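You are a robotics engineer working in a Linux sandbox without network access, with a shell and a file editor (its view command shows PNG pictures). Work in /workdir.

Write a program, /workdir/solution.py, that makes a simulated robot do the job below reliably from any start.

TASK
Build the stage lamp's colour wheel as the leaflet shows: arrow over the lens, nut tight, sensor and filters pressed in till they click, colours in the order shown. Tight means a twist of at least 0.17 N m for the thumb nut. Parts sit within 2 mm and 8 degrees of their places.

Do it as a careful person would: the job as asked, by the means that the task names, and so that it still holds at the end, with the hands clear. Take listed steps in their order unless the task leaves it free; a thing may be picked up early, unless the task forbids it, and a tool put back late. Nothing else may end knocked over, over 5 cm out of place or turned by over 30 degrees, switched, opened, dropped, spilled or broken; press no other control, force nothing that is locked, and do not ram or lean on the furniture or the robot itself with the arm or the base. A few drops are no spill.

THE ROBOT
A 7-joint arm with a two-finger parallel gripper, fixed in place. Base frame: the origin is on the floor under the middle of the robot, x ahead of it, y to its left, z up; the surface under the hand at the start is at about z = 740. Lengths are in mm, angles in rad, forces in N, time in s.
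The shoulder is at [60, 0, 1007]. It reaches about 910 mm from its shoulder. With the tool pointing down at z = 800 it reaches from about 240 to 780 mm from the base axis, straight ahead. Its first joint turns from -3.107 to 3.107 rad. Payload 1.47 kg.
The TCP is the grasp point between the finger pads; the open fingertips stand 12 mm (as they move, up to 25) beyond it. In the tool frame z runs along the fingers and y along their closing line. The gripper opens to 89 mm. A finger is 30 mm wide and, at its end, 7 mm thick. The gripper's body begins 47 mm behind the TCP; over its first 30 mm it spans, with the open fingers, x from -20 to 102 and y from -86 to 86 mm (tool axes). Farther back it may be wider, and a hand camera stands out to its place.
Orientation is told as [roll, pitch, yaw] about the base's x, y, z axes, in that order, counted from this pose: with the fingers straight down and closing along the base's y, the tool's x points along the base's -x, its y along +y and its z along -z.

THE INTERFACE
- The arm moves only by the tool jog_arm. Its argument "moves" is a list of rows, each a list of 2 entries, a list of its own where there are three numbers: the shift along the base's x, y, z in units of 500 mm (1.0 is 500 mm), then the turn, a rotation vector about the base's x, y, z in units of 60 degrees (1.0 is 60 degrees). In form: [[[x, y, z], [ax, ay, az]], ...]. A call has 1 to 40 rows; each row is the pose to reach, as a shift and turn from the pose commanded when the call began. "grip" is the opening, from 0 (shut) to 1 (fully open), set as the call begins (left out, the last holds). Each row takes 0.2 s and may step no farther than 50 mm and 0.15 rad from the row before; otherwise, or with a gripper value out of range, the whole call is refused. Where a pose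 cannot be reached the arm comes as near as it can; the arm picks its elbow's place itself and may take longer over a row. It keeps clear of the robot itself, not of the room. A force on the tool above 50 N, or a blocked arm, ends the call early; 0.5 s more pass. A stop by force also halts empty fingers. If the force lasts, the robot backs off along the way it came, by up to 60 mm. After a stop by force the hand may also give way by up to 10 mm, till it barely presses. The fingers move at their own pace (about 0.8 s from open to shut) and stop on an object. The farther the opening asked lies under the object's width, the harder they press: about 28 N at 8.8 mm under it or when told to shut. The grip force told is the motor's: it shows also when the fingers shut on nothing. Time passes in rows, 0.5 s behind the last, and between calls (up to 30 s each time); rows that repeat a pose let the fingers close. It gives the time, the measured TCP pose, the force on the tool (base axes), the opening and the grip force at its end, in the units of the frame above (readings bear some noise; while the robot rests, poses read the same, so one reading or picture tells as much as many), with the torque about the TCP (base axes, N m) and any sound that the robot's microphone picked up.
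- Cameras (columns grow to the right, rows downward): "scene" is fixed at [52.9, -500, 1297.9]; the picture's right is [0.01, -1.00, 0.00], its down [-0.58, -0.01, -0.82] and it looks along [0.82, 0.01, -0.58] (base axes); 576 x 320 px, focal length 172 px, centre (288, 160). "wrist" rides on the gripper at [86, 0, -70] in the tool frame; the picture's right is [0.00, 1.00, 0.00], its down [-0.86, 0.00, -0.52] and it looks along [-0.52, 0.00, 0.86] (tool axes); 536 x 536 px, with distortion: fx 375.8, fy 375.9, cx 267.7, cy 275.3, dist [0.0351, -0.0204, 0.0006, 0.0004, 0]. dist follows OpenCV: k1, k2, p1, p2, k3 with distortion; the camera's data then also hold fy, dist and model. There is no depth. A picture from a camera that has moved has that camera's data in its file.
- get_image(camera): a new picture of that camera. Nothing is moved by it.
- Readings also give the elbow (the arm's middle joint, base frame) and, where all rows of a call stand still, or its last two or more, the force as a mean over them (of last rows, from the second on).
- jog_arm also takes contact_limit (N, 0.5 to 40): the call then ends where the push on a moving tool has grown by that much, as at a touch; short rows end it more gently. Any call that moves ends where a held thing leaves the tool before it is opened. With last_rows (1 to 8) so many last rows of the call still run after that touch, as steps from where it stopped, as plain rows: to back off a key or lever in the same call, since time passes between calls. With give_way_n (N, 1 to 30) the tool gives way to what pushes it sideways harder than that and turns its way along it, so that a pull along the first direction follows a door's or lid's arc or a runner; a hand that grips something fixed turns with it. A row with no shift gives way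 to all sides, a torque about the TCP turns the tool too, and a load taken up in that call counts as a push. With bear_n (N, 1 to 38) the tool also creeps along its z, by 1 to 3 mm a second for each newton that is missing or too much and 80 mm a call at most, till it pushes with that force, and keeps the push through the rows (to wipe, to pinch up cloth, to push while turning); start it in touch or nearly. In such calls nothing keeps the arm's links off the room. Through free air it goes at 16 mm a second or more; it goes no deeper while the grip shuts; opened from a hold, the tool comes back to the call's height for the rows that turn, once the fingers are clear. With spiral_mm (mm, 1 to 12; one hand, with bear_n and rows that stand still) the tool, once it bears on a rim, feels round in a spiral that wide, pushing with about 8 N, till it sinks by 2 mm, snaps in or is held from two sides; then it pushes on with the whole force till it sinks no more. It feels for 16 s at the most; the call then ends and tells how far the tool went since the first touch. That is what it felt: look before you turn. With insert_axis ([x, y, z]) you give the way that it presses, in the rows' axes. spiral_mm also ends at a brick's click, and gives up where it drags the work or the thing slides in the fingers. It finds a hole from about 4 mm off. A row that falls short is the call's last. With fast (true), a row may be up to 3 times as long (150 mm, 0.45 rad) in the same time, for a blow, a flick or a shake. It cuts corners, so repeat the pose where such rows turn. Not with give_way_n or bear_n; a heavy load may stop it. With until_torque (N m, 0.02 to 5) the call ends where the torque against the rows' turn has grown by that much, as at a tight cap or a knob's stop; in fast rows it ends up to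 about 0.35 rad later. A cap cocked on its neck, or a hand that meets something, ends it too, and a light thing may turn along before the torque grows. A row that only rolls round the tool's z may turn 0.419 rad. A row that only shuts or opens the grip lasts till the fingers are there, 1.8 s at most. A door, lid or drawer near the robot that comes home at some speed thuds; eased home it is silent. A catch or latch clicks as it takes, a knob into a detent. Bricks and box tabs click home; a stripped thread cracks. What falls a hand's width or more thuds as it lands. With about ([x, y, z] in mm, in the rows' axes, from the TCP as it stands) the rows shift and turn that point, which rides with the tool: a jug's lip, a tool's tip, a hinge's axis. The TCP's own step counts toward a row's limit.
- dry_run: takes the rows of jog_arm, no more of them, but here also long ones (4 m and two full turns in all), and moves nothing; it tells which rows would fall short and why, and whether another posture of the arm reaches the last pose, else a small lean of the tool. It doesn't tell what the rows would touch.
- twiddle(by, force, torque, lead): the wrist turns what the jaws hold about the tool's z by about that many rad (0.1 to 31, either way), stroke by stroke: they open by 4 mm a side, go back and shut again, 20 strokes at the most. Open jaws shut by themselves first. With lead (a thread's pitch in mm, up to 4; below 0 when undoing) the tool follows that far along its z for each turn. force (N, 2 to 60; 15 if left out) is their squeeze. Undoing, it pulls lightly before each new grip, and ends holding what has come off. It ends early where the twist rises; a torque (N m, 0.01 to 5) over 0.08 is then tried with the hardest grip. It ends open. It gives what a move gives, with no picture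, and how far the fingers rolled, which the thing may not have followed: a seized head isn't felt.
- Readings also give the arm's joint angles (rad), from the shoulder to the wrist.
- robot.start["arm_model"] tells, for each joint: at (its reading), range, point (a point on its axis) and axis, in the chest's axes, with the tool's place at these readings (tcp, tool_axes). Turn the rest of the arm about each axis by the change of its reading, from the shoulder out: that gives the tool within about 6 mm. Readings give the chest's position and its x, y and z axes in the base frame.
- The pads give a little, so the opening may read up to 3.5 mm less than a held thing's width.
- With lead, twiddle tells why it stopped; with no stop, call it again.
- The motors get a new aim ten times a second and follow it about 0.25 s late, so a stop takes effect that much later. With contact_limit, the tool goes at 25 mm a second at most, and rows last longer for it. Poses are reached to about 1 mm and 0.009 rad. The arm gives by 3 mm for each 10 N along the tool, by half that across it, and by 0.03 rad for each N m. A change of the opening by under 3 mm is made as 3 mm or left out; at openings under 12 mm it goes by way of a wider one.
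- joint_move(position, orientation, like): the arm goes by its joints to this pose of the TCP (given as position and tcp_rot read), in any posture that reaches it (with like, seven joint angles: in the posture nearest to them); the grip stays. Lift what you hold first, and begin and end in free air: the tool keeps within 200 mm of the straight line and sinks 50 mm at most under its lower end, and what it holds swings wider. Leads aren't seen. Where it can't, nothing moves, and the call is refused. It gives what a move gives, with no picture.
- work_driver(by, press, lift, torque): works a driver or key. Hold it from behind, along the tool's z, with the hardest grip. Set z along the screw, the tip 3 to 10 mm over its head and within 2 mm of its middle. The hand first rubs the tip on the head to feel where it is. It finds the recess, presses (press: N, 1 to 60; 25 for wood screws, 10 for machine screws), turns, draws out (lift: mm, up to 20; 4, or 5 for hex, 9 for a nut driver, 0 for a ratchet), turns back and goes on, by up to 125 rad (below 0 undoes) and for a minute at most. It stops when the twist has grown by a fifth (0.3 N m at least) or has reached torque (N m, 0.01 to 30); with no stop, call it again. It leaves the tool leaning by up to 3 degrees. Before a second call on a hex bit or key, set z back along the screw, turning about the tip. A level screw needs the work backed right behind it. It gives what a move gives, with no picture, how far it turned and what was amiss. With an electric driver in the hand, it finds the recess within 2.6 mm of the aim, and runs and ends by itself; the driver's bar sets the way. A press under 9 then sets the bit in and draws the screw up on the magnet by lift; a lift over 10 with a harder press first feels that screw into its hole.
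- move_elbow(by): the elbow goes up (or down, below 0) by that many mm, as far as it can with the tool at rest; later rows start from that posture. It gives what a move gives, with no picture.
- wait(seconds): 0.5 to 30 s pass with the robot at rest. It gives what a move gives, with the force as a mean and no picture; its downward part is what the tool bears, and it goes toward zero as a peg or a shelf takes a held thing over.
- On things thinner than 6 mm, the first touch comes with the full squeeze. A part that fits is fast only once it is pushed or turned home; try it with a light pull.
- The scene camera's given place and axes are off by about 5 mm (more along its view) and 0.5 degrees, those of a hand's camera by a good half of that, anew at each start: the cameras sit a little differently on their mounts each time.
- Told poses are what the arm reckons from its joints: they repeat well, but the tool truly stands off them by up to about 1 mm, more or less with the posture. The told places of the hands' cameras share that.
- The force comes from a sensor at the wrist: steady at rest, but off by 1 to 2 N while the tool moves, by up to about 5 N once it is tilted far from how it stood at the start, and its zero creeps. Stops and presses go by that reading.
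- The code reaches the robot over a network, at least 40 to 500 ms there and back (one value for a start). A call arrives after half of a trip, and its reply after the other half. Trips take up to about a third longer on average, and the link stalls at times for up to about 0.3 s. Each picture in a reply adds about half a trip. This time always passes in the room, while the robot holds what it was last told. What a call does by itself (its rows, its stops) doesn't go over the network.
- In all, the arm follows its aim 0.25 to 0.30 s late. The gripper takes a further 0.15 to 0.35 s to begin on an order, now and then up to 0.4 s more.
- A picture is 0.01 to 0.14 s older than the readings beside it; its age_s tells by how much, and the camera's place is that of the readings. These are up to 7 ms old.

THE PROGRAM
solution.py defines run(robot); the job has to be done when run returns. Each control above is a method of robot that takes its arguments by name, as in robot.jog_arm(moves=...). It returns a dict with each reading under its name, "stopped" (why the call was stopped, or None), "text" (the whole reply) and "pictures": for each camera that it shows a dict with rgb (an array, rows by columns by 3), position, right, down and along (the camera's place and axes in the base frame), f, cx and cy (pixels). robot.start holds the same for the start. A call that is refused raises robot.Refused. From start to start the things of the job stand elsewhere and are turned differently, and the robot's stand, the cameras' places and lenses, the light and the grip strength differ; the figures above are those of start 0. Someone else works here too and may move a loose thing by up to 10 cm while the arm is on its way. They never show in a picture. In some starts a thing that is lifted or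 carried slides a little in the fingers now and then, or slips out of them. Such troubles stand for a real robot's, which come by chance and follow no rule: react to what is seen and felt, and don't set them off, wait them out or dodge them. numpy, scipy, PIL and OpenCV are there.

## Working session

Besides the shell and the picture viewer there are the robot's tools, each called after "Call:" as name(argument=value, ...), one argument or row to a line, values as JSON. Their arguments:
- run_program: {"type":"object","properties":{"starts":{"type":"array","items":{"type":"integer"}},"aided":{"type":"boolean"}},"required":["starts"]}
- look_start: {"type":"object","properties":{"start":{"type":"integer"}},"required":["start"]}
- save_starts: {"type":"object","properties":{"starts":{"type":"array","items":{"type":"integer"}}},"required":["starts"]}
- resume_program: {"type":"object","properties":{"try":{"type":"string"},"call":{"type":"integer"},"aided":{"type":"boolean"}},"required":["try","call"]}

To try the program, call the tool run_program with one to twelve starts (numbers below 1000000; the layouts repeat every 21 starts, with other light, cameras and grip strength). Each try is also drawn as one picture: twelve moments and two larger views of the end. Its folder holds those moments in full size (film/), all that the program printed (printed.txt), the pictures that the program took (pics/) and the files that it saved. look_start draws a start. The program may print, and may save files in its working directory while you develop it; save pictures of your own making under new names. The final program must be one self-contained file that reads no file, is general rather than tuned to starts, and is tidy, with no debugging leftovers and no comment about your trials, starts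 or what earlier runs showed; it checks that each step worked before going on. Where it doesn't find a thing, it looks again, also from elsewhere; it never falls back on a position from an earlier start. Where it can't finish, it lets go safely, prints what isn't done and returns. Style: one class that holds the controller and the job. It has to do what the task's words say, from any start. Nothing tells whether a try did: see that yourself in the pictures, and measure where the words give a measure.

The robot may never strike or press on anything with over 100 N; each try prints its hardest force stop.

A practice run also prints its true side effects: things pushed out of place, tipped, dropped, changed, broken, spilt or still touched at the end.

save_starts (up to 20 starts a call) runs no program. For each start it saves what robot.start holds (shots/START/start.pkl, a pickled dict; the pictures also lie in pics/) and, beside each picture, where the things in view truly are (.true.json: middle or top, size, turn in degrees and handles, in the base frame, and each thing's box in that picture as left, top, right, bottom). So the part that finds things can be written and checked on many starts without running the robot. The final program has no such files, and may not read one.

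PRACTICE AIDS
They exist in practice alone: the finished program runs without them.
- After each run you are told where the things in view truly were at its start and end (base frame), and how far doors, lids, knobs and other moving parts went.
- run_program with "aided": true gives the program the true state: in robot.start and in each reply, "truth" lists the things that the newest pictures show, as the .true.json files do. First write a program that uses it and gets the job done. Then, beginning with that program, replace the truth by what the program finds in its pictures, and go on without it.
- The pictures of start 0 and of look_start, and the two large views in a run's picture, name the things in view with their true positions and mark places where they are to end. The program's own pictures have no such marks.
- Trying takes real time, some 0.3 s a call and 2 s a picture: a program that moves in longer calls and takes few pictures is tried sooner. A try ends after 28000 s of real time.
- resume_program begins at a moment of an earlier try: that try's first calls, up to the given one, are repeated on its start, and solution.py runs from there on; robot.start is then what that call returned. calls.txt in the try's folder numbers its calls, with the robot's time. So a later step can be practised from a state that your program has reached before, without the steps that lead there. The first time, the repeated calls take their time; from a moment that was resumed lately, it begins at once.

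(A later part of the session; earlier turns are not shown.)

View /workdir/runs/051_start2103/film.png

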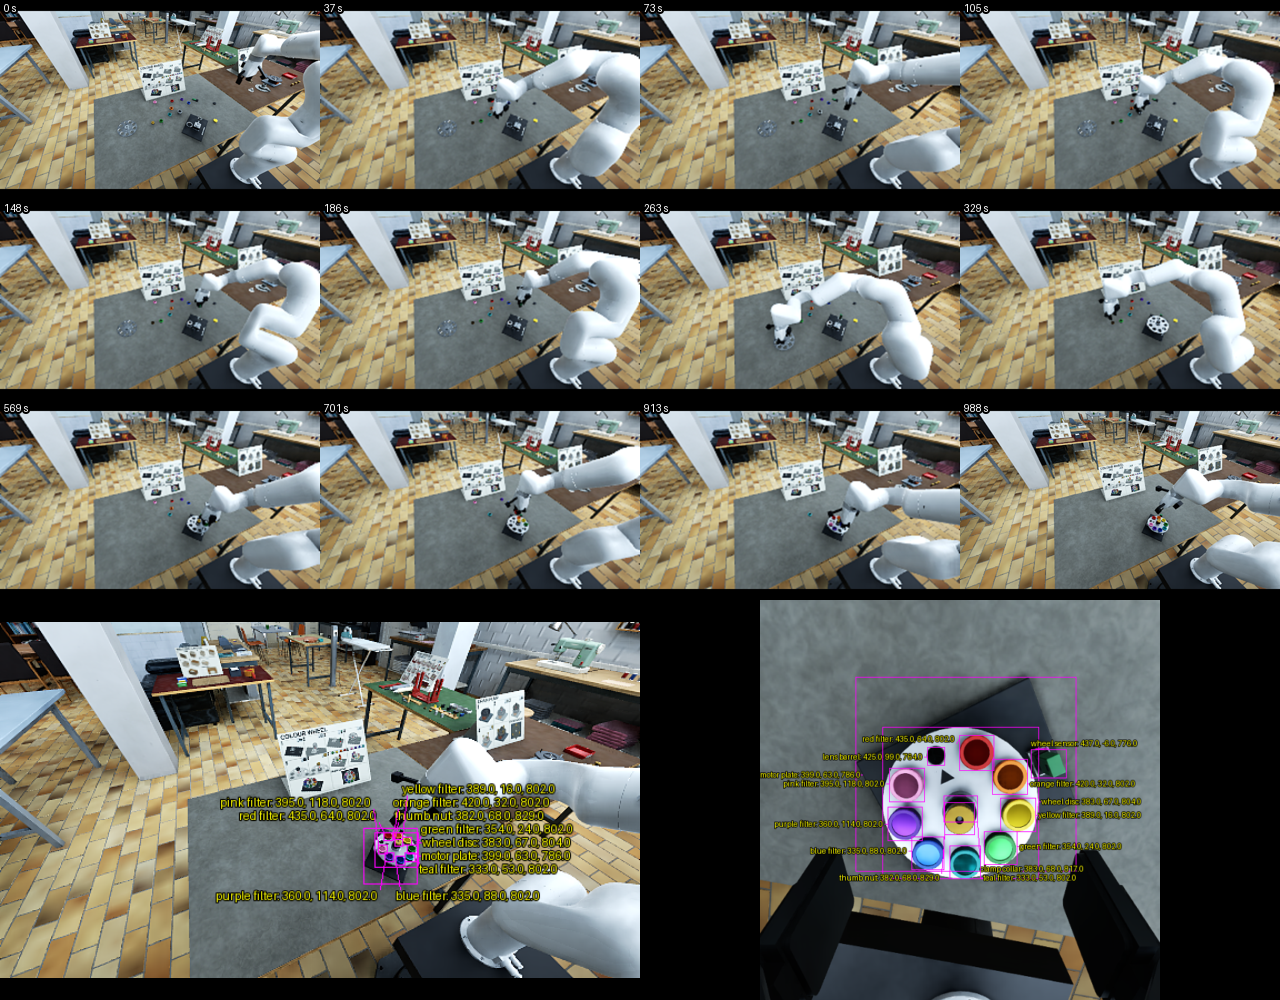

